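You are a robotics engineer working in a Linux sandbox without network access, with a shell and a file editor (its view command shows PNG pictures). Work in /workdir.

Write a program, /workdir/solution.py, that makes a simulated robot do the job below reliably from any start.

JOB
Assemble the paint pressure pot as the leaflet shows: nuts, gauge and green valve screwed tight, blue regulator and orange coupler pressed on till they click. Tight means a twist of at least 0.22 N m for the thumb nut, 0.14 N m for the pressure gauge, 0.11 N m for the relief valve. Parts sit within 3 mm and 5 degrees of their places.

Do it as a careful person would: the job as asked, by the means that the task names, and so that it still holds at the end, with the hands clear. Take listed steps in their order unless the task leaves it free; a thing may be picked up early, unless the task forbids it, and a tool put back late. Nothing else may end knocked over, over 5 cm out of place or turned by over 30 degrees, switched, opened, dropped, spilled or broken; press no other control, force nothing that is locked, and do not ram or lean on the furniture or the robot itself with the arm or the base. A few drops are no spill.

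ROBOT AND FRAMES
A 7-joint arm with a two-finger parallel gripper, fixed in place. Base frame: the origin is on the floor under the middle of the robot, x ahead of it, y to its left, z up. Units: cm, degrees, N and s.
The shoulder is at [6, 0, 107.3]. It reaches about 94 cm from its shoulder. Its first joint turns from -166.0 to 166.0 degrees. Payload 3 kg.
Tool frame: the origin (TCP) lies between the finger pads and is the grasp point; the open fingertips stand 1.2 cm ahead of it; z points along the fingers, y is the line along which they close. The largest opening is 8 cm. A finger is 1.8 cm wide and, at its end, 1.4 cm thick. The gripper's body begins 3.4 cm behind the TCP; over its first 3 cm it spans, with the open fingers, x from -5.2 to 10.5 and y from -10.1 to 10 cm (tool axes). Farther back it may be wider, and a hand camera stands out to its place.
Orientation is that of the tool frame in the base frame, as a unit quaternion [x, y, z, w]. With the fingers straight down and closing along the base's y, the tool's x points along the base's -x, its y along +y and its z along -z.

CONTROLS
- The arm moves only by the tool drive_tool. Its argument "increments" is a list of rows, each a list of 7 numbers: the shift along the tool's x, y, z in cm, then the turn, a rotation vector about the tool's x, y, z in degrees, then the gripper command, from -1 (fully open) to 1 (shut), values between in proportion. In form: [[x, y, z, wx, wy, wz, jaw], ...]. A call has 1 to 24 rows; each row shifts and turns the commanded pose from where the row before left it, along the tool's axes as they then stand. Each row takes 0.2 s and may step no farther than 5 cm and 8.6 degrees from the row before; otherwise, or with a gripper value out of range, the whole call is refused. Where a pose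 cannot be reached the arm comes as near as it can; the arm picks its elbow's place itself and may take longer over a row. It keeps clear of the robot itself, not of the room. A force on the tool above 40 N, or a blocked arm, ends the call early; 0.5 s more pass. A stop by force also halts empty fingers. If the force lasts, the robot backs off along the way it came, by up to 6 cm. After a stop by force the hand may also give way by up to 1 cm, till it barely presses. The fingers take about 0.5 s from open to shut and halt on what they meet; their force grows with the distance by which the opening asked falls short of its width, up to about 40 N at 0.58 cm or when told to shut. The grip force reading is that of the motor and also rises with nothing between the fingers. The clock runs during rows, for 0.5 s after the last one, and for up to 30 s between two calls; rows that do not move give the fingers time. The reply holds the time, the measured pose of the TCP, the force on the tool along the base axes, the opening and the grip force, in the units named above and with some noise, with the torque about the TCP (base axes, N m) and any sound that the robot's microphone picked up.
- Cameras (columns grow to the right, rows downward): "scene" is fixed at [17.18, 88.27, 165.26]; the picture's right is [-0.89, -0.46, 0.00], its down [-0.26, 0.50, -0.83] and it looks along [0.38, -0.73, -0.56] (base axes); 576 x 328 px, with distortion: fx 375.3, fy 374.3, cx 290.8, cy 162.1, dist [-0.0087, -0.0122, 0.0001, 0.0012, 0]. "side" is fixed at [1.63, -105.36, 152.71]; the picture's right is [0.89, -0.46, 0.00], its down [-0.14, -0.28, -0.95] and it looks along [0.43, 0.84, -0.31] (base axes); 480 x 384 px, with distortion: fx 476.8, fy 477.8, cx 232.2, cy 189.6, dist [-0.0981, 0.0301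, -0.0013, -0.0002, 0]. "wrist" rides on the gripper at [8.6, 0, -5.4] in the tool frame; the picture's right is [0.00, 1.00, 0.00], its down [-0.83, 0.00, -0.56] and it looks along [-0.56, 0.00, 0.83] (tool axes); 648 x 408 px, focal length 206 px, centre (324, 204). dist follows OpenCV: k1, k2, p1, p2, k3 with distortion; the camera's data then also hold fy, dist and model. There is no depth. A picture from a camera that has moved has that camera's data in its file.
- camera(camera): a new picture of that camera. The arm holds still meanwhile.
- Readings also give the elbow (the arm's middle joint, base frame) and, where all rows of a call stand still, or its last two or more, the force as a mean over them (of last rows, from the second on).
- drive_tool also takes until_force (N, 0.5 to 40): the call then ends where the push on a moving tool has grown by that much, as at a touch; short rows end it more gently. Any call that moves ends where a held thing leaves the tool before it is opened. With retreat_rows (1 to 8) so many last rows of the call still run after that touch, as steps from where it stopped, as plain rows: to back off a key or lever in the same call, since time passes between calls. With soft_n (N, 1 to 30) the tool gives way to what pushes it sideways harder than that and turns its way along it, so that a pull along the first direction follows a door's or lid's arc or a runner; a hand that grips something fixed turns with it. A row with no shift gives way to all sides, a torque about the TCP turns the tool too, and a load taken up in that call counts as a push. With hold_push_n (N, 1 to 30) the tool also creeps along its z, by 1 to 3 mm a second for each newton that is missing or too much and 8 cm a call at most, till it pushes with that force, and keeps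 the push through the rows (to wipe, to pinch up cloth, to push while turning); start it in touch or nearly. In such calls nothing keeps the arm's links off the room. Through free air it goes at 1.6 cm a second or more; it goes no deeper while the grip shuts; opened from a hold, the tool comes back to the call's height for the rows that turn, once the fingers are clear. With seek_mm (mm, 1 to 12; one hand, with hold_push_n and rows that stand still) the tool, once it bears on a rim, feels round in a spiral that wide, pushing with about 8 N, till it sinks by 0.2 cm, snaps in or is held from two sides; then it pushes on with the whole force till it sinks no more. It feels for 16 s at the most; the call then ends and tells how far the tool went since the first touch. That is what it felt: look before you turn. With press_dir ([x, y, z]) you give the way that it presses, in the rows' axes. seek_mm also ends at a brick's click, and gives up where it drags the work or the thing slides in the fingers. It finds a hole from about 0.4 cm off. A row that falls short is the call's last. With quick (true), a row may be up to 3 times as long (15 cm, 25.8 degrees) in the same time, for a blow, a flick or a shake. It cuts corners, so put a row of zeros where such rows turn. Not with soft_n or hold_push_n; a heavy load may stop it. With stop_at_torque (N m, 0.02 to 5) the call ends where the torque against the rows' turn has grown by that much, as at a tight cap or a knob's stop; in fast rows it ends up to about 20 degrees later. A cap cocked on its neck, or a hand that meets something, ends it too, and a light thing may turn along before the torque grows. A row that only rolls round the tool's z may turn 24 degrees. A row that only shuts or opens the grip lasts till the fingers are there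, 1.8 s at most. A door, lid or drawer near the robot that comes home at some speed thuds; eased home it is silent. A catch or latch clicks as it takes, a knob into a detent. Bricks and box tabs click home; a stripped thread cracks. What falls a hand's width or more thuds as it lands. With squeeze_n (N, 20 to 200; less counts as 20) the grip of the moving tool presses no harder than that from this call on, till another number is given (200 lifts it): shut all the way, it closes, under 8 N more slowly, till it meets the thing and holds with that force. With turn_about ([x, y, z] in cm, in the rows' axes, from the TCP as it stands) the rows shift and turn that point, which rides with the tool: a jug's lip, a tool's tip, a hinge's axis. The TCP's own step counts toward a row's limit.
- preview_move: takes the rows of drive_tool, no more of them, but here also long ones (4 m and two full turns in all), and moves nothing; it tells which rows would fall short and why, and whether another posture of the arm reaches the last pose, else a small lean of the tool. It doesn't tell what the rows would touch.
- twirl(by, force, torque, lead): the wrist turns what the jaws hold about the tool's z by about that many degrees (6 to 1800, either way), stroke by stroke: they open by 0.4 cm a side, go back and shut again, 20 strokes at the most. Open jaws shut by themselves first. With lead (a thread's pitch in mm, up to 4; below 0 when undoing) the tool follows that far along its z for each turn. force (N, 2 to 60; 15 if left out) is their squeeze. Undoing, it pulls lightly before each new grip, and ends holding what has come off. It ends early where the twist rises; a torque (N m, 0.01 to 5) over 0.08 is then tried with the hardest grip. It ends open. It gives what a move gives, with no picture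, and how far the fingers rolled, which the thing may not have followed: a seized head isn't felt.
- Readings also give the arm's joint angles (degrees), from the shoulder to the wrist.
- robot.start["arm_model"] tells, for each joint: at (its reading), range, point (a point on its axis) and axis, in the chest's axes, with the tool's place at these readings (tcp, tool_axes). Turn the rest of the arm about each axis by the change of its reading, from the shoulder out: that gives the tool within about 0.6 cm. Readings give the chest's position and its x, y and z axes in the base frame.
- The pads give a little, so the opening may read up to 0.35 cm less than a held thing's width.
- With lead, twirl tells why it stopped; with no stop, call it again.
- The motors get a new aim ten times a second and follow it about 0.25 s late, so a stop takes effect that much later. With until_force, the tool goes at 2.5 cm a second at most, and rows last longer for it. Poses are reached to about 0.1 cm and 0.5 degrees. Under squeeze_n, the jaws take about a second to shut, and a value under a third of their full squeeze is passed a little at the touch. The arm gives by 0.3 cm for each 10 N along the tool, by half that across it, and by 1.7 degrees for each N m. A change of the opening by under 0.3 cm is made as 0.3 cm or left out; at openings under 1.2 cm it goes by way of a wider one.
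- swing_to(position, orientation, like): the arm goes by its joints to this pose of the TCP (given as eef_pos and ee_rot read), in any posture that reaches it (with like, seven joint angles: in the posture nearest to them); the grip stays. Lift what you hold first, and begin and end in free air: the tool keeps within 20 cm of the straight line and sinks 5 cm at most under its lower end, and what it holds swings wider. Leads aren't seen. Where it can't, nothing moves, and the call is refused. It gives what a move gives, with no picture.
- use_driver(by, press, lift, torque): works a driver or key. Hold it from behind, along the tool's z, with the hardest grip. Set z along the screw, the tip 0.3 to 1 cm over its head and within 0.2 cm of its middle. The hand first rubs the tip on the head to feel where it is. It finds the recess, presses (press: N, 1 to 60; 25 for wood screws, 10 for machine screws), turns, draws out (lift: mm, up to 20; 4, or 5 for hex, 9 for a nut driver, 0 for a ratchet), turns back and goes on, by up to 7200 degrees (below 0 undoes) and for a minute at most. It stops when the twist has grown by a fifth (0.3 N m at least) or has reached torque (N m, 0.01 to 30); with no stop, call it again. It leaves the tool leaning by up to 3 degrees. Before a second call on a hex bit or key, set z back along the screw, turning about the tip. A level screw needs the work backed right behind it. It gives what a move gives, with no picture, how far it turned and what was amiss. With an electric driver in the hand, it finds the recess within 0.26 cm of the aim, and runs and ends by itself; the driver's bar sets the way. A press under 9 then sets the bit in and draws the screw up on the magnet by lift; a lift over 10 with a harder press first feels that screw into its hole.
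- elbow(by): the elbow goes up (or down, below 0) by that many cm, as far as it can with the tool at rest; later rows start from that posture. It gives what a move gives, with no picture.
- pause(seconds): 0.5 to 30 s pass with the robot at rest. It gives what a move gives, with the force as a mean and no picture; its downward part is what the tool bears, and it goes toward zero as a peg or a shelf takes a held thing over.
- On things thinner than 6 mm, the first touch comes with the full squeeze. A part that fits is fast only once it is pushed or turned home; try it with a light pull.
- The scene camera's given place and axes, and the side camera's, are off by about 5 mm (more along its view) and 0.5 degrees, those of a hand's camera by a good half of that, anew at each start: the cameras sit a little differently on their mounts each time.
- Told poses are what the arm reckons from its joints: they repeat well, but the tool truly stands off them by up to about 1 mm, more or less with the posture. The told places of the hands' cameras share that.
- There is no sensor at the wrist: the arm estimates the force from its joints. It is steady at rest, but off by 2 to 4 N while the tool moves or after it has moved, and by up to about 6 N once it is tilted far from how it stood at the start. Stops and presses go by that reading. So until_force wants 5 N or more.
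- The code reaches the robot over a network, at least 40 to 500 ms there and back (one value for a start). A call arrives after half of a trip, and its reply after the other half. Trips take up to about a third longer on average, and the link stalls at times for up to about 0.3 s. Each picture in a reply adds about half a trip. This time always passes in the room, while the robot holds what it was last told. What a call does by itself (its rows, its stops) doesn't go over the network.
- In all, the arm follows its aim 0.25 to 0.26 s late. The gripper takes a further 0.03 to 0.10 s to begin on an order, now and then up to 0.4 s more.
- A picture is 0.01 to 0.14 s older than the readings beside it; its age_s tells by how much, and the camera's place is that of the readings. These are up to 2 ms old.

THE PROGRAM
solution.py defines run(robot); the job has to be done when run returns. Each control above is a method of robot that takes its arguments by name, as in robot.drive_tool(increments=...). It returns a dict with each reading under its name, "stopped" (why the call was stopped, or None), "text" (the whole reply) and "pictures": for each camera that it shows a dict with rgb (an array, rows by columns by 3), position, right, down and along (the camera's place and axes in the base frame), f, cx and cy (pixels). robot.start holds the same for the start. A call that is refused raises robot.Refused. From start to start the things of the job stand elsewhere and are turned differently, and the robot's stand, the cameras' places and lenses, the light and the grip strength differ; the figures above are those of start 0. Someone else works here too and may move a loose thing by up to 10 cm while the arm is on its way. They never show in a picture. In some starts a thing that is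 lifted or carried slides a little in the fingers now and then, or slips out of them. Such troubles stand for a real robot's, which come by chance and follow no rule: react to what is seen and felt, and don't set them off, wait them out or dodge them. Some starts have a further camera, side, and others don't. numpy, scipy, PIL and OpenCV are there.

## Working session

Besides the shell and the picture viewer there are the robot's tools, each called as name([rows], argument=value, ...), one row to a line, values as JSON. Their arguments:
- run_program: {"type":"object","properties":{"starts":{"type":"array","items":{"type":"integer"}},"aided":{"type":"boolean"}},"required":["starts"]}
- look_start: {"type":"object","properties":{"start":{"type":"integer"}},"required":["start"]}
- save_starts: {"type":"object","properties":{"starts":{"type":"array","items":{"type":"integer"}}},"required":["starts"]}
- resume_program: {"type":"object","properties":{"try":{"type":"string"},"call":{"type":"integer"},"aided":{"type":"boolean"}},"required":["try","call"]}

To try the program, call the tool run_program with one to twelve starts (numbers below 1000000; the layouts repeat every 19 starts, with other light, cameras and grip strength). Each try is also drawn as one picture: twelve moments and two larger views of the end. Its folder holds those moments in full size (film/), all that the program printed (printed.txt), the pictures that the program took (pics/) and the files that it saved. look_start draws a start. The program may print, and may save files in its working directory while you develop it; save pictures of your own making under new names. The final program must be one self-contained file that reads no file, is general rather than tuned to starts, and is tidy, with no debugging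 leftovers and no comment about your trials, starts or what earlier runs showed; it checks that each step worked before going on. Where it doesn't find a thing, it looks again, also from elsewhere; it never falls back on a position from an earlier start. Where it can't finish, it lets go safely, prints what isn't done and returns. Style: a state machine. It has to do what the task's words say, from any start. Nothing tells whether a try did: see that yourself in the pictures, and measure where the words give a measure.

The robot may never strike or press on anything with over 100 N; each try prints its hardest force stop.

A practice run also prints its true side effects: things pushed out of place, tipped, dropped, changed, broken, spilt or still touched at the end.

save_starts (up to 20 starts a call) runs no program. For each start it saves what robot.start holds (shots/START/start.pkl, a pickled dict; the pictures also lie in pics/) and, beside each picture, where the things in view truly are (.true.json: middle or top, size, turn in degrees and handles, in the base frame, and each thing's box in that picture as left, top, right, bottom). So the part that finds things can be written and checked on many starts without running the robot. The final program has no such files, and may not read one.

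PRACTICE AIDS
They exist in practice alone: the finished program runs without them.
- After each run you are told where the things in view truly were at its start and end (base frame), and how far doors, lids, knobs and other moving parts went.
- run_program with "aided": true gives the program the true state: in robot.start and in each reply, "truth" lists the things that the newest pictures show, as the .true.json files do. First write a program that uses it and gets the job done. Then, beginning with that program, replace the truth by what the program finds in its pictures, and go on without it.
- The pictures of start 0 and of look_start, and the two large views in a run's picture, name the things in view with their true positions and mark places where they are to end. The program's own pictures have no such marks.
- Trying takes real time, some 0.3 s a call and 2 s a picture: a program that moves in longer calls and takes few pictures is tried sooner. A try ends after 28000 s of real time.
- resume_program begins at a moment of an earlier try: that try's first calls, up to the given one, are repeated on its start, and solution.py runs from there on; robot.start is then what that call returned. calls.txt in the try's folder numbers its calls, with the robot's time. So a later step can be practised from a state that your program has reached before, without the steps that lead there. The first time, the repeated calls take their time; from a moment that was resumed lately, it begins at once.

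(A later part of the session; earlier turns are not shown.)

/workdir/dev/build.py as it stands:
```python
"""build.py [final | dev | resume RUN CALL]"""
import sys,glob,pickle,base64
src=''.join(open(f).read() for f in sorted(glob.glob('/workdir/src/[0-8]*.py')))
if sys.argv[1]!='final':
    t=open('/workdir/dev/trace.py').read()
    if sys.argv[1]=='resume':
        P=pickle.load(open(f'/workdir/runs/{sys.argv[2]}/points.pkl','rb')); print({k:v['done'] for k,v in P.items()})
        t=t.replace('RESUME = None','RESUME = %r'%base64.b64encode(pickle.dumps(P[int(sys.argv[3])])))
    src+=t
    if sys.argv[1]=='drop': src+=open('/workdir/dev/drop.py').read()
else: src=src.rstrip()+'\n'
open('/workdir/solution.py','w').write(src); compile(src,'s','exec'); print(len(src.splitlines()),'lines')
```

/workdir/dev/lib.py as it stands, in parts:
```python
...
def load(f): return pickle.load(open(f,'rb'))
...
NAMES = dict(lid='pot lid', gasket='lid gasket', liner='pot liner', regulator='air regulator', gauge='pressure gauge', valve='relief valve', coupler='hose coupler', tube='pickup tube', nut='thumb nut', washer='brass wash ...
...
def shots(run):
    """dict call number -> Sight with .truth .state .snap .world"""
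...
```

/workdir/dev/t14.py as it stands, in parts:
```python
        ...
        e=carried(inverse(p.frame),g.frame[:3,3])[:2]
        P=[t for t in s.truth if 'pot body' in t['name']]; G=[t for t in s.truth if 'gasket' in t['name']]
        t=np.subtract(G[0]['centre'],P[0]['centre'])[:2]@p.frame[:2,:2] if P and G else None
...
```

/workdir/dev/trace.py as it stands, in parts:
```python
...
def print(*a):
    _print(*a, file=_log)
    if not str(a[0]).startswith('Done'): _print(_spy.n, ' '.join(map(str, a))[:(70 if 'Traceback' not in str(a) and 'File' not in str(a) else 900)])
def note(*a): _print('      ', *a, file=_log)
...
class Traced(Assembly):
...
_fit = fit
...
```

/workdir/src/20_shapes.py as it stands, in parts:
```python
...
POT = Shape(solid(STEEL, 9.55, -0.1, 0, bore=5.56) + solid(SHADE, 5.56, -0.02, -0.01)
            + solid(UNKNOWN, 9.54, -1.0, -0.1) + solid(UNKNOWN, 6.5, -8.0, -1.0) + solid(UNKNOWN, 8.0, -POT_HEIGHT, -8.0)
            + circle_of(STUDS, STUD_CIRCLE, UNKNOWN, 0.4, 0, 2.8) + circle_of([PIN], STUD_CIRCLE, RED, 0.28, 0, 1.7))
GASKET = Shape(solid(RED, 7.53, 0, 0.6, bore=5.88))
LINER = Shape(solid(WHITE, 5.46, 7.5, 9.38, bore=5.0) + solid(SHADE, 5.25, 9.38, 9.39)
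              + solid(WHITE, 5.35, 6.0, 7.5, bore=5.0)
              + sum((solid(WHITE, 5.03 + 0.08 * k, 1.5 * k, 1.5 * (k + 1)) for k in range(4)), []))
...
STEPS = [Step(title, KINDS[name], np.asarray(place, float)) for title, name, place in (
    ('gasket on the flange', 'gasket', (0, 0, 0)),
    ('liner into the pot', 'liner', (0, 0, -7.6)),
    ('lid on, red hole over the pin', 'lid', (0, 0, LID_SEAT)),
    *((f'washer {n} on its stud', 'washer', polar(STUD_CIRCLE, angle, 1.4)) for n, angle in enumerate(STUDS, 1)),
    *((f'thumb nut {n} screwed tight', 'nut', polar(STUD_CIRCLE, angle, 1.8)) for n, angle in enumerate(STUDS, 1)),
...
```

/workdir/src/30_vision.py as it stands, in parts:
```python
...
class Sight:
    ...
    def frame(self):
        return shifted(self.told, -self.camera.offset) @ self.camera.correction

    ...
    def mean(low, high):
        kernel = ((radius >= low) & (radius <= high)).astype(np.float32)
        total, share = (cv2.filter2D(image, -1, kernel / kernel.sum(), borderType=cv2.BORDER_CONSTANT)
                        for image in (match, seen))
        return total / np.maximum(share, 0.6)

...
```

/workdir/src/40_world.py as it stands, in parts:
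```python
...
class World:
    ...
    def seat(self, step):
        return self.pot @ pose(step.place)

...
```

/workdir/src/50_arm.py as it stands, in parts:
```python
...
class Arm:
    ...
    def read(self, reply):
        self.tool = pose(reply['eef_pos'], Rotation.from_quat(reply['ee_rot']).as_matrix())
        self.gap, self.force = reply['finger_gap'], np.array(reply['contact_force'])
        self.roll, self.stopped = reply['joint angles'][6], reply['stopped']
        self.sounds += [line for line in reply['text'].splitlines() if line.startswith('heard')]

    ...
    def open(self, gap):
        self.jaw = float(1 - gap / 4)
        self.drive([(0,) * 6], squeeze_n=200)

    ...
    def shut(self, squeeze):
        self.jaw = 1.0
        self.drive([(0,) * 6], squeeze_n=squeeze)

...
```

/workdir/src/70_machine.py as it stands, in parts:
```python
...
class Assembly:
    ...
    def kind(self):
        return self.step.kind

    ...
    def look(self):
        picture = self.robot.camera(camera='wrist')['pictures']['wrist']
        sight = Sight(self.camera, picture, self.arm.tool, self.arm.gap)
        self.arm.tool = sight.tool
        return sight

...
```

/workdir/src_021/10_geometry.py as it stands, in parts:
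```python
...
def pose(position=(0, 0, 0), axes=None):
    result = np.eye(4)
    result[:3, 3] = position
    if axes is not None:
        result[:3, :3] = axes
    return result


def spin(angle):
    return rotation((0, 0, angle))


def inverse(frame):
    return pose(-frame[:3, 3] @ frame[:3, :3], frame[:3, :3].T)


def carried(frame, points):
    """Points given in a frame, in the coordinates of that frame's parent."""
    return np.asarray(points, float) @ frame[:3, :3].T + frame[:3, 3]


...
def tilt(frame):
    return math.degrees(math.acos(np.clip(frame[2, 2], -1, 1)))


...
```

```bash
cd /workdir; grep -n "== insert liner" -A14 runs/026_start77/log.txt | cut -c1-190; grep -n "== insert liner" -A14 runs/019_start61/log.txt | cut -c1-190;  grep -n "== insert gasket" -B3 -A10 runs/019_start61/log.txt | cut -c1-190
```

```text
78:== insert liner into the pot (after #45, t 86, cpu 10)
79-       #46 t88 drive n2 d[0.01 0.13 0.57] r[-1.  0.  0.] j1.00 until_force=7 -> [61.68, 6.57, 117.25] F [0.9, -0.7, -1.8] M [0.02, -0.05, 0.05] gap 0.3 J7 -8.5 
80-       #47 t89 drive n1 d[0.02 0.03 0.27] r[ 0.  0. -0.] j1.00 until_force=7 -> [61.68, 6.55, 116.91] F [1.2, -1.4, -1.4] M [0.11, -0.12, 0.14] gap 0.3 J7 -8.5 
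81-       #48 t90 drive n1 d[0.02 0.05 0.18] r[ 0.  0. -0.] j1.00 until_force=7 -> [61.61, 6.64, 116.79] F [0.6, -1.6, -2.1] M [0.22, -0.06, 0.2] gap 0.3 J7 -8.4 
82-       #49 t93 drive n12 d[-0.01 -0.03  1.16] r[ 0. -0. -0.] j1.00 until_force=5 -> [61.64, 6.62, 115.58] F [0.9, -2.2, -1.5] M [0.2, 0.01, 0.11] gap 0.3 J7 -8.4 
83-       #50 t97 drive n17 d[-0.03 -0.15  6.45] r[ 0. -0. -0.] j1.00 until_force=7 -> [61.66, 6.56, 109.12] F [-0.8, -1.1, -1.4] M [0.04, -0.22, 0.16] gap 0.3 J7 -8.8 
84-       #51 t99 drive n6 d[-0.   -0.01  0.59] r[ 0. -0. -0.] j1.00 until_force=5 -> [61.55, 6.6, 108.56] F [0.4, -0.6, -0.9] M [0.02, 0.01, 0.03] gap 0.3 J7 -8.8 
85-== release liner into the pot (after #51, t 99, cpu 10)
86-       #52 t100 drive n1 d[0. 0. 0.] r[0. 0. 0.] j0.53 squeeze_n=200 -> [61.56, 6.6, 108.57] F [0.5, -0.7, -0.1] M [-0.01, 0.04, 0.05] gap 1.89 J7 -8.7 
87-       #53 t103 drive n9 d[ 0.02  0.1  -4.5 ] r[ 0. -0. -0.] j0.53 until_force=13 -> [61.56, 6.6, 113.01] F [0.7, -1.3, -0.7] M [0.24, -0.05, -0.07] gap 1.89 J7 -8.5 
88-== verify liner into the pot (after #53, t 103, cpu 10)
89-       #54 picture
90-       fit POT [ 60.42  11.42 106.55] yaw -0.2 tilt 0.0 moved [ 0.02 -0.04 -0.02] support 0.69 count 247
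91-       fit LINER [60.33 11.5  98.98] yaw -0.2 tilt 0.1 moved [-0.09  0.07  0.03] support 0.62 count 178
92-       fit LINER [60.33 11.5  98.98] yaw -0.2 tilt 0.1 moved [-0.09  0.07  0.03] support 0.62 count 176
74:== insert liner into the pot (after #43, t 75, cpu 7)
75-       #44 t77 drive n2 d[-0.06  0.08  0.56] r[-2.  0.  1.] j1.00 until_force=7 -> [35.54, 44.7, 117.38] F [-0.7, 0.9, 0.4] M [-0.08, -0.05, -0.02] gap 0.28 J7 -4.7 
76-       #45 t78 drive n1 d[-0.03  0.    0.25] r[-0.  0. -0.] j1.00 until_force=7 -> [35.54, 44.68, 117.16] F [-1.5, 0.1, 0.4] M [-0.01, -0.12, -0.06] gap 0.28 J7 -4.9 
77-       #46 t81 drive n15 d[-0.01 -0.04  1.4 ] r[ 0. -0.  0.] j1.00 until_force=5 -> [35.52, 44.7, 115.73] F [-0.2, 1.8, 1.7] M [-0.18, 0.02, -0.01] gap 0.28 J7 -4.9 
78-       #47 t85 drive n16 d[-0.04 -0.18  6.37] r[ 0. -0.  0.] j1.00 until_force=7 -> [35.42, 44.68, 109.36] F [-0.5, -1.0, 0.4] M [0.06, -0.15, -0.09] gap 0.28 J7 -4.6 
79-       #48 t87 drive n7 d[-0.   -0.02  0.6 ] r[ 0. -0.  0.] j1.00 until_force=5 -> [35.45, 44.71, 108.76] F [-0.8, -0.2, 1.1] M [0.01, -0.18, -0.05] gap 0.28 J7 -4.6 
80-== release liner into the pot (after #48, t 87, cpu 8)
81-       #49 t88 drive n1 d[0. 0. 0.] r[0. 0. 0.] j0.53 squeeze_n=200 -> [35.46, 44.7, 108.78] F [-0.3, -1.1, 1.6] M [0.21, -0.06, -0.06] gap 1.88 J7 -4.7 
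82-       #50 t90 drive n9 d[ 0.05  0.12 -4.5 ] r[ 0. -0.  0.] j0.53 until_force=13 -> [35.43, 44.66, 113.29] F [-1.3, 0.0, -1.8] M [0.1, -0.1, 0.01] gap 1.88 J7 -5.0 
83-== verify liner into the pot (after #50, t 90, cpu 8)
84-       #51 picture
85-       fit POT [ 31.15  47.28 106.76] yaw 44.4 tilt 0.0 moved [ 0.01 -0.   -0.01] support 0.62 count 247
86-       fit LINER [31.01 47.25 99.22] yaw 44.4 tilt 0.3 moved [-0.15 -0.03  0.06] support 0.61 count 173
87-       fit LINER [31.   47.25 99.21] yaw 44.4 tilt 0.2 moved [-0.15 -0.03  0.05] support 0.59 count 188
88-       fit LINER [31.06 47.59 99.76] yaw 44.4 tilt 2.9 moved [-0.09  0.3  -0.3 ] support 0.33 count 188
35-       #25 picture
36-       held True change [-0.09 -0.01  0.07] [ 0.38 -0.08  0.31] [ 31.04  47.31 111.04] yaw 60.4 tilt 0.4 | minus true [-0.06  0.   -0.06] yaw 0.0 true tilt 0
37-       fit POT [ 31.13  47.28 106.78] yaw 44.6 tilt 0.0 moved [ 0.01 -0.06  0.02] support 0.80 count 251
38:== insert gasket on the flange (after #25, t 46, cpu 6)
39-       #26 t47 drive n1 d[ 0.06 -0.09  0.32] r[0. 0. 1.] j1.00 until_force=7 -> [36.95, 43.85, 111.64] F [-0.6, -0.4, 3.1] M [0.08, -0.08, 0.02] gap 1.6 J7 -5.3 
40-       #27 t48 drive n1 d[ 0.01 -0.01  0.32] r[-0.  0. -0.] j1.00 until_force=7 -> [36.97, 43.86, 111.27] F [-1.8, 0.0, 0.3] M [0.02, -0.13, -0.02] gap 1.6 J7 -5.8 
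41-       #28 t51 drive n14 d[-0.01  0.01  1.32] r[-0. -0. -0.] j1.00 until_force=5 -> [36.99, 43.83, 110.04] F [-0.1, -2.3, 1.2] M [0.28, -0.01, -0.05] gap 1.58 J7 -5.6 
42-       #29 t54 drive n14 d[-0.01  0.01  1.39] r[-0. -0.  0.] j1.00 until_force=5 -> [37.0, 43.83, 108.62] F [-0.4, -1.2, 0.0] M [0.12, -0.2, 0.0] gap 1.58 J7 -5.5 
43-       #30 t56 drive n6 d[-0.    0.    0.57] r[-0. -0. -0.] j1.00 until_force=5 -> [37.02, 43.85, 108.12] F [-1.8, -1.4, 2.5] M [0.17, -0.21, -0.06] gap 1.58 J7 -5.5 
44-== release gasket on the flange (after #30, t 56, cpu 6)
45-       #31 t57 drive n1 d[0. 0. 0.] r[0. 0. 0.] j0.25 squeeze_n=200 -> [37.02, 43.85, 108.11] F [-1.3, -1.4, 1.2] M [0.18, -0.15, -0.07] gap 2.98 J7 -5.5 
46-       #32 t59 drive n9 d[ 0.02 -0.03 -4.5 ] r[-0. -0.  0.] j0.25 until_force=13 -> [36.95, 43.85, 112.53] F [-1.1, 0.6, 0.1] M [0.01, -0.1, 0.0] gap 2.98 J7 -5.9 
47-== verify gasket on the flange (after #32, t 59, cpu 6)
48-       #33 picture
```

```bash
cd /workdir; cat > dev/gask.py <<'EOF'


# practice only: how the gasket lands
STEPS[:] = STEPS[:2]
def _gauge(s, label, held=False):
    sight = s.look(); w = s.world
    oth = [(LINER, w.seat(STEPS[1]))] if w.done and label != 'before liner' else []
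    g0 = sight.tool @ s.now.held if held else w.pot
    p = _fit([sight], POT, w.pot, (0.5, 0.5, 0.0, 0, 0, 1.5), [(GASKET, g0)] + oth, spans=(6, 3, 2))
    g = _fit([sight], GASKET, g0, (0.4, 0.4, 0.05, 0.5 * held, 0.5 * held, 0), [(POT, p.frame)] + oth, spans=(8, 5, 3, 2))
    P = [t for t in _spy.truth if 'pot body' in t['name']]; G = [t for t in _spy.truth if 'gasket' in t['name']]
    t = np.subtract(G[0]['centre'], P[0]['centre']) @ p.frame[:3, :3] if P and G else None
    note('GASK', label, carried(inverse(p.frame), g.frame[:3, 3]), 'vs known pot', carried(inverse(w.pot), g.frame[:3, 3])[:2], f'tilt {tilt(g.frame):.1f} s {p.support:.1f} {g.support:.1f} true', t)
_release = Traced.release
def _rel(s):
    arm = s.arm
    if s.kind.name == 'gasket':
        _gauge(s, 'held', True)
        arm.open(s.kind.width + 0.4); _gauge(s, 'dropped')
        arm.shut(20); _gauge(s, 'regripped')
        arm.open(s.kind.opening); _gauge(s, 'opened')
        r = _release(s); _gauge(s, 'risen')
        return r
    _gauge(s, 'liner held')
    arm.open(s.kind.opening); _gauge(s, 'liner let go')
    r = _release(s); _gauge(s, 'liner risen')
    return r
Traced.release = _rel
EOF
sed -i "s/    if sys.argv\[1\]=='drop': src+=open('\/workdir\/dev\/drop.py').read()/    if sys.argv[1] not in ('dev','resume'): src+=open(f'\/workdir\/dev\/{sys.argv[1]}.py').read()/" dev/build.py; python3 dev/build.py gask
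```

```text
2034 lines
```

run_program(starts=[119,61,77,64], aided=true)

```text
start 119: the program ran to its end; ended at 107 s after 70 calls; force stops 0; side effects: none; picture: runs/027_start119/film.png
truly, at the start (base frame, cm): lid gasket middle [65.3, 26.7, 98.7], turned -45.0 degrees; pot liner middle [47.4, 29.0, 102.3], turned -45.0 degrees; pot lid middle [17.3, 71.1, 99.9], turned -45.0 degrees; brass washer middle [-1.4, 60.1, 98.5], turned -45.0 degrees; brass washer middle [3.5, 55.2, 98.5], turned -45.0 degrees; brass washer middle [8.5, 50.2, 98.5], turned -45.0 degrees; pickup tube middle [54.1, 17.3, 104.8], turned -45.0 degrees; thumb nut middle [2.9, 64.2, 98.9], turned -45.0 degrees; thumb nut middle [7.9, 59.3, 98.9], turned -45.0 degrees; thumb nut middle [12.8, 54.3, 98.9], turned -45.0 degrees; pressure gauge middle [47.4, 12.0, 99.8], turned -45.0 degrees; relief valve middle [42.8, 16.6, 99.6], turned -45.0 degrees; air regulator middle [52.3, 7.1, 100.2], turned -45.0 degrees; hose coupler middle [38.5, 20.9, 99.4], turned -45.0 degrees; pressure pot body middle [31.1, 40.3, 103.6], turned -45.0 degrees; leaflet middle [47.5, 56.7, 115.4], turned -45.0 degrees
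truly, at the end (base frame, cm): lid gasket middle [31.2, 40.2, 107.1], turned -29.0 degrees; pot liner middle [31.2, 40.0, 103.9], turned -45.0 degrees; pot lid middle [17.3, 71.1, 99.9], turned -45.0 degrees; brass washer middle [-1.4, 60.1, 98.5], turned -45.0 degrees; brass washer middle [3.5, 55.2, 98.5], turned -45.0 degrees; brass washer middle [8.5, 50.2, 98.5], turned -45.0 degrees; pickup tube middle [54.1, 17.3, 104.8], turned -45.0 degrees; thumb nut middle [2.9, 64.2, 98.9], turned -45.0 degrees; thumb nut middle [7.9, 59.3, 98.9], turned -45.0 degrees; thumb nut middle [12.8, 54.3, 98.9], turned -45.0 degrees; pressure gauge middle [47.4, 12.0, 99.8], turned -45.0 degrees; relief valve middle [42.8, 16.6, 99.6], turned -45.0 degrees; air regulator middle [52.3, 7.1, 100.2], turned -45.0 degrees; hose coupler middle [38.5, 20.9, 99.4], turned -45.0 degrees; pressure pot body middle [31.1, 40.3, 103.6], turned -45.0 degrees; leaflet middle [47.5, 56.7, 115.4], turned -45.0 degrees
70 The pot is assembled.
calls 70 t 107 cpu 13

start 61: the program ran to its end; ended at 104 s after 69 calls; force stops 0; side effects: none; picture: runs/027_start61/film.png
truly, at the start (base frame, cm): lid gasket middle [65.3, 33.7, 98.7], turned -45.0 degrees; pot liner middle [47.4, 36.1, 102.3], turned -45.0 degrees; pot lid middle [17.3, 78.1, 99.9], turned -45.0 degrees; brass washer middle [-1.4, 67.2, 98.5], turned -45.0 degrees; brass washer middle [3.5, 62.2, 98.5], turned -45.0 degrees; brass washer middle [8.5, 57.3, 98.5], turned -45.0 degrees; pickup tube middle [54.1, 24.4, 104.8], turned -45.0 degrees; thumb nut middle [2.9, 71.3, 98.9], turned -45.0 degrees; thumb nut middle [7.9, 66.4, 98.9], turned -45.0 degrees; thumb nut middle [12.8, 61.4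, 98.9], turned -45.0 degrees; pressure gauge middle [47.4, 19.1, 99.8], turned -45.0 degrees; relief valve middle [42.8, 23.7, 99.6], turned -45.0 degrees; air regulator middle [52.3, 14.1, 100.2], turned -45.0 degrees; hose coupler middle [38.5, 27.9, 99.4], turned -45.0 degrees
truly, at the end (base frame, cm): lid gasket middle [31.3, 47.3, 107.1], turned -30.0 degrees; pot liner middle [31.0, 47.2, 103.9], turned -46.0 degrees; pot lid middle [17.3, 78.1, 99.9], turned -45.0 degrees; brass washer middle [-1.4, 67.2, 98.5], turned -45.0 degrees; brass washer middle [3.5, 62.2, 98.5], turned -45.0 degrees; brass washer middle [8.5, 57.3, 98.5], turned -45.0 degrees; pickup tube middle [54.1, 24.4, 104.8], turned -45.0 degrees; thumb nut middle [2.9, 71.3, 98.9], turned -45.0 degrees; thumb nut middle [7.9, 66.4, 98.9], turned -45.0 degrees; thumb nut middle [12.8, 61.4, 98.9], turned -45.0 degrees; pressure gauge middle [47.4, 19.1, 99.8], turned -45.0 degrees; relief valve middle [42.8, 23.7, 99.6], turned -45.0 degrees; air regulator middle [52.3, 14.1, 100.2], turned -45.0 degrees; hose coupler middle [38.5, 27.9, 99.4], turned -45.0 degrees
69 The pot is assembled.
calls 69 t 104 cpu 13

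start 77: the program ran to its end; ended at 150 s after 87 calls; force stops 0; side effects: none; picture: runs/027_start77/film.png
truly, at the start (base frame, cm): lid gasket middle [75.0, -22.3, 98.7], turned -90.0 degrees; pot liner middle [64.0, -8.0, 102.3], turned -90.0 degrees; pot lid middle [72.5, 43.0, 99.9], turned -90.0 degrees; brass washer middle [51.5, 48.5, 98.5], turned -90.0 degrees; brass washer middle [51.5, 41.5, 98.5], turned -90.0 degrees; brass washer middle [51.5, 34.5, 98.5], turned -90.0 degrees; pickup tube middle [60.5, -21.0, 104.8], turned -90.0 degrees; thumb nut middle [57.5, 48.3, 98.9], turned -90.0 degrees; thumb nut middle [57.5, 41.3, 98.9], turned -90.0 degrees; thumb nut middle [57.5, 34.3, 98.9], turned -90.0 degrees; pressure gauge middle [52.0, -20.0, 99.8], turned -90.0 degrees; relief valve middle [52.0, -13.5, 99.6], turned -90.0 degrees; air regulator middle [52.0, -27.0, 100.2], turned -90.0 degrees; hose coupler middle [52.0, -7.5, 99.4], turned -90.0 degrees; pressure pot body middle [60.5, 11.5, 103.6], turned -90.0 degrees
truly, at the end (base frame, cm): lid gasket middle [60.3, 11.4, 107.1], turned -92.0 degrees; pot liner middle [60.4, 11.5, 103.9], turned -90.0 degrees; pot lid middle [72.5, 43.0, 99.9], turned -90.0 degrees; brass washer middle [51.5, 48.5, 98.5], turned -90.0 degrees; brass washer middle [51.5, 41.5, 98.5], turned -90.0 degrees; brass washer middle [51.5, 34.5, 98.5], turned -90.0 degrees; pickup tube middle [60.5, -21.0, 104.8], turned -90.0 degrees; thumb nut middle [57.5, 48.3, 98.9], turned -90.0 degrees; thumb nut middle [57.5, 41.3, 98.9], turned -90.0 degrees; thumb nut middle [57.5, 34.3, 98.9], turned -90.0 degrees; pressure gauge middle [52.0, -20.0, 99.8], turned -90.0 degrees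; relief valve middle [52.0, -13.5, 99.6], turned -90.0 degrees; air regulator middle [52.0, -27.0, 100.2], turned -90.0 degrees; hose coupler middle [52.0, -7.5, 99.4], turned -90.0 degrees; pressure pot body middle [60.5, 11.5, 103.6], turned -90.0 degrees
25 GRASP: the gasket did not come up with the hand
87 The pot is assembled.
calls 87 t 150 cpu 16

start 64: the program ran to its end; ended at 104 s after 69 calls; force stops 0; side effects: none; picture: runs/027_start64/film.png
truly, at the start (base frame, cm): lid gasket middle [75.0, -22.3, 98.7], turned -90.0 degrees; pot liner middle [64.0, -8.0, 102.3], turned -90.0 degrees; pot lid middle [72.5, 43.0, 99.9], turned -90.0 degrees; brass washer middle [51.5, 48.5, 98.5], turned -90.0 degrees; brass washer middle [51.5, 41.5, 98.5], turned -90.0 degrees; brass washer middle [51.5, 34.5, 98.5], turned -90.0 degrees; pickup tube middle [60.5, -21.0, 104.8], turned -90.0 degrees; thumb nut middle [57.5, 48.3, 98.9], turned -90.0 degrees; thumb nut middle [57.5, 41.3, 98.9], turned -90.0 degrees; thumb nut middle [57.5, 34.3, 98.9], turned -90.0 degrees; pressure gauge middle [52.0, -20.0, 99.8], turned -90.0 degrees; relief valve middle [52.0, -13.5, 99.6], turned -90.0 degrees; air regulator middle [52.0, -27.0, 100.2], turned -90.0 degrees; hose coupler middle [52.0, -7.5, 99.4], turned -90.0 degrees; pressure pot body middle [60.5, 11.5, 103.6], turned -90.0 degrees
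truly, at the end (base frame, cm): lid gasket middle [60.6, 11.4, 107.1], turned -75.0 degrees; pot liner middle [60.5, 11.7, 103.9], turned -90.0 degrees; pot lid middle [72.5, 43.0, 99.9], turned -90.0 degrees; brass washer middle [51.5, 48.5, 98.5], turned -90.0 degrees; brass washer middle [51.5, 41.5, 98.5], turned -90.0 degrees; brass washer middle [51.5, 34.5, 98.5], turned -90.0 degrees; pickup tube middle [60.5, -21.0, 104.8], turned -90.0 degrees; thumb nut middle [57.5, 48.3, 98.9], turned -90.0 degrees; thumb nut middle [57.5, 41.3, 98.9], turned -90.0 degrees; thumb nut middle [57.5, 34.3, 98.9], turned -90.0 degrees; pressure gauge middle [52.0, -20.0, 99.8], turned -90.0 degrees; relief valve middle [52.0, -13.5, 99.6], turned -90.0 degrees; air regulator middle [52.0, -27.0, 100.2], turned -90.0 degrees; hose coupler middle [52.0, -7.5, 99.4], turned -90.0 degrees; pressure pot body middle [60.5, 11.5, 103.6], turned -90.0 degrees
69 The pot is assembled.
calls 69 t 104 cpu 12
```

```bash
cd /workdir; for r in $(ls -d runs/027*); do echo $r; grep GASK $r/log.txt; done
```

```text
runs/027_start119
       GASK held [ 0.04 -0.02  0.28] vs known pot [ 0.01 -0.02] tilt 0.4 s 0.4 0.8 true [ 0.07 -0.07  3.8 ]
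       GASK dropped [ 0.03 -0.05 -0.1 ] vs known pot [ 0.01 -0.05] tilt 0.0 s 0.4 0.8 true [-0.   -0.14  3.5 ]
       GASK regripped [ 0.03 -0.04 -0.1 ] vs known pot [ 0.   -0.04] tilt 0.0 s 0.4 0.8 true [-0.   -0.14  3.5 ]
       GASK opened [ 0.03 -0.06 -0.1 ] vs known pot [-0.   -0.05] tilt 0.0 s 0.5 0.9 true [-0.   -0.14  3.5 ]
       GASK risen [ 0.03 -0.09 -0.1 ] vs known pot [-0.   -0.11] tilt 0.0 s 0.6 1.0 true [ 0.   -0.14  3.5 ]
       fit GASKET [ 31.14  40.17 106.63] yaw 44.9 tilt 0.8 moved [ 0.07 -0.03 -0.03] support 0.76 count 160
       fit GASKET [ 31.15  40.17 106.54] yaw 44.9 tilt 0.2 moved [ 0.07 -0.03 -0.12] support 0.99 count 121
       fit GASKET [ 31.14  40.14 107.23] yaw 44.9 tilt 5.8 moved [ 0.07 -0.05 -0.33] support 0.43 count 195
       GASK liner held [ 0.02 -0.06 -0.06] vs known pot [ 0.   -0.03] tilt 0.0 s 0.6 0.9 true [ 0.   -0.14  3.5 ]
       GASK liner let go [ 0.03 -0.06 -0.04] vs known pot [ 0.   -0.03] tilt 0.0 s 0.6 0.9 true [ 0.   -0.14  3.5 ]
       GASK liner risen [ 0.   -0.04 -0.07] vs known pot [ 0.02 -0.04] tilt 0.0 s 0.5 0.9 true [ 0.   -0.14  3.5 ]
runs/027_start61
       GASK held [ 0.06 -0.11  0.5 ] vs known pot [-0.02 -0.09] tilt 0.3 s 0.6 0.9 true [ 0.07 -0.21  4.  ]
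       GASK dropped [ 0.06 -0.12 -0.06] vs known pot [-0.01 -0.12] tilt 0.0 s 0.3 0.8 true [ 0.07 -0.21  3.5 ]
       GASK regripped [ 0.05 -0.1  -0.06] vs known pot [-0.02 -0.1 ] tilt 0.0 s 0.3 0.9 true [ 0.07 -0.21  3.5 ]
       GASK opened [ 0.06 -0.12 -0.06] vs known pot [-0.01 -0.12] tilt 0.0 s 0.4 0.8 true [ 0.07 -0.21  3.5 ]
       GASK risen [ 0.06 -0.2  -0.1 ] vs known pot [-0.02 -0.16] tilt 0.0 s 0.6 1.0 true [ 0.07 -0.21  3.5 ]
       fit GASKET [ 31.24  47.24 106.7 ] yaw 44.4 tilt 0.3 moved [ 0.11 -0.06 -0.09] support 0.89 count 153
       fit GASKET [ 31.25  47.24 106.68] yaw 44.4 tilt 0.5 moved [ 0.12 -0.06 -0.11] support 0.97 count 124
       fit GASKET [ 31.25  47.21 107.41] yaw 44.4 tilt 3.2 moved [ 0.11 -0.1  -0.29] support 0.33 count 192
       GASK liner held [ 0.05 -0.14 -0.07] vs known pot [ 0.01 -0.1 ] tilt 0.0 s 0.6 0.9 true [ 0.07 -0.21  3.5 ]
       GASK liner let go [ 0.06 -0.14 -0.05] vs known pot [ 0.02 -0.11] tilt 0.0 s 0.6 0.9 true [ 0.07 -0.21  3.5 ]
       GASK liner risen [ 0.03 -0.12 -0.09] vs known pot [ 0.03 -0.1 ] tilt 0.0 s 0.6 0.8 true [ 0.07 -0.21  3.5 ]
runs/027_start64
       GASK held [0.1  0.05 0.36] vs known pot [ 0.09 -0.  ] tilt 0.2 s 0.4 0.8 true [ 0.1 -0.1  3.9]
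       GASK dropped [ 0.11  0.02 -0.07] vs known pot [ 0.11 -0.04] tilt 0.0 s 0.4 0.8 true [ 0.1 -0.1  3.5]
       GASK regripped [ 0.1   0.03 -0.06] vs known pot [ 0.1  -0.02] tilt 0.0 s 0.4 0.8 true [ 0.1 -0.1  3.5]
       GASK opened [ 0.13 -0.01 -0.06] vs known pot [ 0.1  -0.03] tilt 0.0 s 0.4 0.8 true [ 0.1 -0.1  3.5]
       GASK risen [ 0.13 -0.02 -0.07] vs known pot [ 0.11 -0.03] tilt 0.0 s 0.6 0.9 true [ 0.1 -0.1  3.5]
       fit GASKET [ 60.66  11.44 106.77] yaw -0.5 tilt 0.5 moved [ 0.11 -0.02 -0.03] support 0.76 count 186
       fit GASKET [ 60.68  11.43 106.7 ] yaw -0.5 tilt 0.5 moved [ 0.12 -0.03 -0.09] support 0.91 count 140
       fit GASKET [ 60.67  11.42 107.3 ] yaw -0.6 tilt 4.1 moved [ 0.11 -0.05 -0.4 ] support 0.41 count 193
       GASK liner held [ 0.12 -0.02 -0.04] vs known pot [ 0.1  -0.01] tilt 0.0 s 0.7 0.9 true [ 0.1 -0.1  3.5]
       GASK liner let go [ 0.12 -0.02 -0.05] vs known pot [0.08 0.01] tilt 0.0 s 0.7 0.9 true [ 0.1 -0.1  3.5]
       GASK liner risen [ 0.11 -0.01 -0.06] vs known pot [ 0.12 -0.  ] tilt 0.0 s 0.8 0.8 true [ 0.1 -0.1  3.5]
runs/027_start77
       GASK held [-0.1  -0.05 -0.07] vs known pot [-0.1  -0.03] tilt 0.5 s 0.4 0.8 true [-0.2 -0.   3.5]
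       GASK dropped [-0.12 -0.05 -0.06] vs known pot [-0.12 -0.03] tilt 0.0 s 0.4 0.7 true [-0.2 -0.   3.5]
       GASK regripped [-0.08 -0.06 -0.05] vs known pot [-0.09 -0.03] tilt 0.0 s 0.4 0.7 true [-0.2 -0.1  3.5]
       GASK opened [-0.11 -0.07 -0.07] vs known pot [-0.1  -0.04] tilt 0.0 s 0.5 0.8 true [-0.2 -0.1  3.5]
       GASK risen [-0.16 -0.1  -0.07] vs known pot [-0.15 -0.07] tilt 0.0 s 0.6 1.0 true [-0.2 -0.1  3.5]
       fit GASKET [ 60.25  11.5  106.56] yaw -0.0 tilt 0.3 moved [-0.11 -0.06 -0.04] support 0.70 count 159
       fit GASKET [ 60.23  11.49 106.48] yaw -0.0 tilt 0.5 moved [-0.12 -0.08 -0.12] support 0.98 count 122
       fit GASKET [ 60.22  11.49 107.14] yaw -0.1 tilt 4.8 moved [-0.14 -0.07 -0.36] support 0.40 count 192
       GASK liner held [-0.13 -0.09 -0.12] vs known pot [-0.16 -0.01] tilt 0.0 s 0.7 0.9 true [-0.2 -0.1  3.5]
       GASK liner let go [-0.13 -0.09 -0.11] vs known pot [-0.18 -0.01] tilt 0.0 s 0.7 0.9 true [-0.2 -0.1  3.5]
       GASK liner risen [-0.14 -0.09 -0.1 ] vs known pot [-0.17 -0.02] tilt 0.0 s 0.5 0.9 true [-0.2 -0.1  3.5]
```

```bash
cd /workdir; ls runs/026_start119; cat > dev/errs.py <<'EOF'
"""errs.py RUNGLOB : true offsets of the seated parts from their places in the pot's true frame (mean over the pictures since seated)"""
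exec(open('/workdir/dev/lib.py').read())
for run in sorted(glob.glob(f'/workdir/runs/{sys.argv[1]}')):
    if not os.path.exists(run+'/shots.pkl'): continue
    S=load(run+'/shots.pkl'); E={}
    for d in S:
        pot=[t for t in d['truth'] if 'pot body' in t['name']]; done=d['snap']['done']
        if not pot or done is None: continue
        P=pose(pot[0]['centre'],spin(pot[0]['yaw']+90))
        for i,st in enumerate(STEPS[:done+(d['state']=='verify')]):
            T=[t for t in d['truth'] if NAMES[st.kind.name] in t['name']]
            if T:
                e=min((carried(inverse(P),t['centre'])-st.place-st.kind.shape.middle-(0,0,3.2) for t in T),key=np.linalg.norm)
                if np.linalg.norm(e)<1.5: E.setdefault(i,[]).append(e)
    print(os.path.basename(run),' '.join(f'{STEPS[i].kind.name[:3]} {np.linalg.norm(np.mean(e[-12:],0)[:2]):.2f}' for i,e in E.items()))
EOF
python3 dev/errs.py '026*'; python3 dev/errs.py '019*'; python3 dev/errs.py '027*'
```

```text
calls.txt
film
film.png
log.txt
pics
points.pkl
printed.txt
shots.pkl
solution.py
026_start109 gas 0.08 lin 0.02 lid 0.13 was 0.06 was 0.07 was 0.12 nut 0.16 nut 0.20 nut 0.14 val 0.12 gau 0.13 tub 0.11 cou 0.14 reg 0.06
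026_start119 gas 0.27 lin 0.02 lid 0.10 was 0.07 was 0.06 was 0.07 nut 0.19 nut 0.15 nut 0.15 val 0.06 gau 0.10 tub 0.10 cou 0.10 reg 0.07
026_start131 gas 0.14 lin 0.00 lid 0.10 was 0.17 was 0.13 was 0.06 nut 0.18 nut 0.23 nut 0.14 val 0.11 gau 0.15 tub 0.12 cou 0.10 reg 0.14
026_start134 gas 0.14 lin 0.10 lid 0.10 was 0.03 was 0.18 was 0.03 nut 0.25 nut 0.18 nut 0.15 val 0.13 gau 0.12 tub 0.17 cou 0.10 reg 0.08
026_start154 gas 0.16 lin 0.14 lid 0.02 was 0.08 was 0.05 was 0.15 nut 0.20 nut 0.17 nut 0.24 val 0.00 gau 0.09 tub 0.04 cou 0.10 reg 0.06
026_start77 gas 0.22 lin 0.00 lid 0.13 was 0.05 was 0.15 was 0.14 nut 0.22 nut 0.24 nut 0.18 val 0.10 gau 0.07 tub 0.04 cou 0.10 reg 0.15
019_start57 gas 0.19 lin 0.29 lid 0.10 was 0.10 was 0.15 was 0.03 nut 0.23 nut 0.19 nut 0.19 val 0.10 gau 0.12 tub 0.12 cou 0.10 reg 0.11
019_start58 gas 0.10 lin 0.00 lid 0.10 was 0.06 was 0.09 was 0.09 nut 0.21 nut 0.18 nut 0.15 val 0.08 gau 0.09 tub 0.16 cou 0.10 reg 0.13
019_start59 gas 0.10 lin 0.10 lid 0.01 was 0.04 was 0.03 was 0.08 nut 0.12 nut 0.17 nut 0.17 val 0.02 gau 0.08 tub 0.00 cou 0.00 reg 0.02
019_start61 gas 0.32 lin 0.14 lid 0.00 was 0.03 was 0.03 was 0.00 nut 0.18 nut 0.22 nut 0.10 val 0.06 gau 0.08 tub 0.08 cou 0.00 reg 0.02
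019_start62 gas 0.22 lin 0.10 lid 0.20 was 0.13 was 0.16 was 0.07 nut 0.19 nut 0.17 nut 0.17 val 0.18 gau 0.21
019_start63 gas 0.10 lin 0.10 lid 0.20 was 0.08 was 0.11 was 0.07 nut 0.18 nut 0.17 nut 0.15 val 0.19 gau 0.24
019_start64 gas 0.20 lin 0.10 lid 0.10 was 0.16 was 0.09 was 0.08 nut 0.21 nut 0.23 nut 0.16 val 0.10 gau 0.08 tub 0.10 cou 0.10 reg 0.09
019_start65 gas 0.10 lin 0.10 lid 0.00 was 0.13 was 0.08 was 0.10 nut 0.13 nut 0.16 nut 0.11 val 0.03 gau 0.06 tub 0.00 cou 0.00 reg 0.04
027_start119 gas 0.14 lin 0.32
027_start61 gas 0.22 lin 0.22
027_start64 gas 0.14 lin 0.20
027_start77 gas 0.22 lin 0.10
```

```bash
cd /workdir; grep -n "== carry liner" -A26 runs/027_start119/log.txt | cut -c1-200
```

```text
88:== carry liner into the pot (after #53, t 81, cpu 12)
89-       #54 t84 drive n13 d[-1.55 19.68 -7.34] r[-0.  0.  0.] j1.00 -> [35.61, 37.61, 117.77] F [-1.3, -0.4, -0.8] M [0.06, -0.19, 0.03] gap 0.3 J7 -7.9 
90-       #55 picture
91-       held True change [ 0.25 -0.1  -0.05] [-1.15 -0.3  -0.24] [ 31.33  40.05 108.69] yaw 44.8 tilt 1.3 | minus true [-0.06 -0.1  -0.12] yaw 0.0 true tilt 1
92-       fit POT [ 31.12  40.19 106.63] yaw 44.7 tilt 0.0 moved [ 0.04 -0.01 -0.03] support 0.70 count 277
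93-== insert liner into the pot (after #55, t 84, cpu 12)
94-       #56 t85 drive n1 d[-0.01  0.06  0.47] r[-1. -0.  0.] j1.00 until_force=7 -> [35.52, 37.67, 117.25] F [-1.3, 0.2, -0.2] M [-0.01, -0.24, 0.0] gap 0.3 J7 -8.2 
95-       #57 t86 drive n1 d[ 0.01 -0.07  0.2 ] r[ 0.  0. -0.] j1.00 until_force=7 -> [35.62, 37.66, 117.11] F [-1.2, 0.2, -1.2] M [-0.03, -0.22, -0.01] gap 0.3 J7 -8.3 
96-       #58 t87 drive n1 d[0.05 0.02 0.32] r[ 0.  0. -0.] j1.00 until_force=7 -> [35.55, 37.64, 116.7] F [-0.7, -0.2, -0.7] M [0.07, -0.14, -0.01] gap 0.3 J7 -8.5 
97-       #59 t90 drive n10 d[-0.01 -0.02  0.99] r[ 0. -0.  0.] j1.00 until_force=5 -> [35.57, 37.6, 115.78] F [-0.3, -1.0, -0.4] M [0.07, -0.11, 0.05] gap 0.3 J7 -8.5 
98-       #60 t94 drive n17 d[-0.06 -0.13  6.57] r[ 0. -0.  0.] j1.00 until_force=7 -> [35.56, 37.51, 109.08] F [-1.1, -0.1, -0.5] M [0.0, -0.2, 0.21] gap 0.3 J7 -8.9 
99-       #61 t95 drive n5 d[-0.   -0.01  0.47] r[ 0. -0. -0.] j1.00 until_force=5 -> [35.58, 37.53, 108.74] F [-0.9, 0.5, -0.4] M [-0.05, -0.19, 0.21] gap 0.3 J7 -8.9 
100-       #62 picture
101-       GASK liner held [ 0.02 -0.06 -0.06] vs known pot [ 0.   -0.03] tilt 0.0 s 0.6 0.9 true [ 0.   -0.14  3.5 ]
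102-       #63 t97 drive n1 d[0. 0. 0.] r[0. 0. 0.] j0.53 squeeze_n=200 -> [35.58, 37.53, 108.74] F [-0.9, 0.5, 0.2] M [-0.02, -0.17, 0.22] gap 1.89 J7 -8.9 
103-       #64 picture
104-       GASK liner let go [ 0.03 -0.06 -0.04] vs known pot [ 0.   -0.03] tilt 0.0 s 0.6 0.9 true [ 0.   -0.14  3.5 ]
105-== release liner into the pot (after #64, t 97, cpu 13)
106-       #65 t98 drive n1 d[0. 0. 0.] r[0. 0. 0.] j0.53 squeeze_n=200 -> [35.58, 37.52, 108.74] F [-1.0, 0.5, 0.3] M [-0.03, -0.16, 0.21] gap 1.89 J7 -8.9 
107-       #66 t100 drive n9 d[ 0.04  0.09 -4.5 ] r[ 0. -0. -0.] j0.53 until_force=13 -> [35.54, 37.57, 113.12] F [-0.9, 0.4, -1.0] M [-0.16, -0.13, -0.07] gap 1.89 J7 -8.8 
108-       #67 picture
109-       GASK liner risen [ 0.   -0.04 -0.07] vs known pot [ 0.02 -0.04] tilt 0.0 s 0.5 0.9 true [ 0.   -0.14  3.5 ]
110-== verify liner into the pot (after #67, t 100, cpu 13)
111-       #68 picture
112-       fit POT [ 31.12  40.2  106.61] yaw 44.7 tilt 0.0 moved [ 0.    0.01 -0.02] support 0.56 count 249
113-       fit LINER [31.18 40.   99.04] yaw 44.7 tilt 0.1 moved [ 0.06 -0.2   0.04] support 0.78 count 171
114-       fit LINER [31.18 40.   99.05] yaw 44.7 tilt 0.1 moved [ 0.06 -0.21  0.04] support 0.78 count 171
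```

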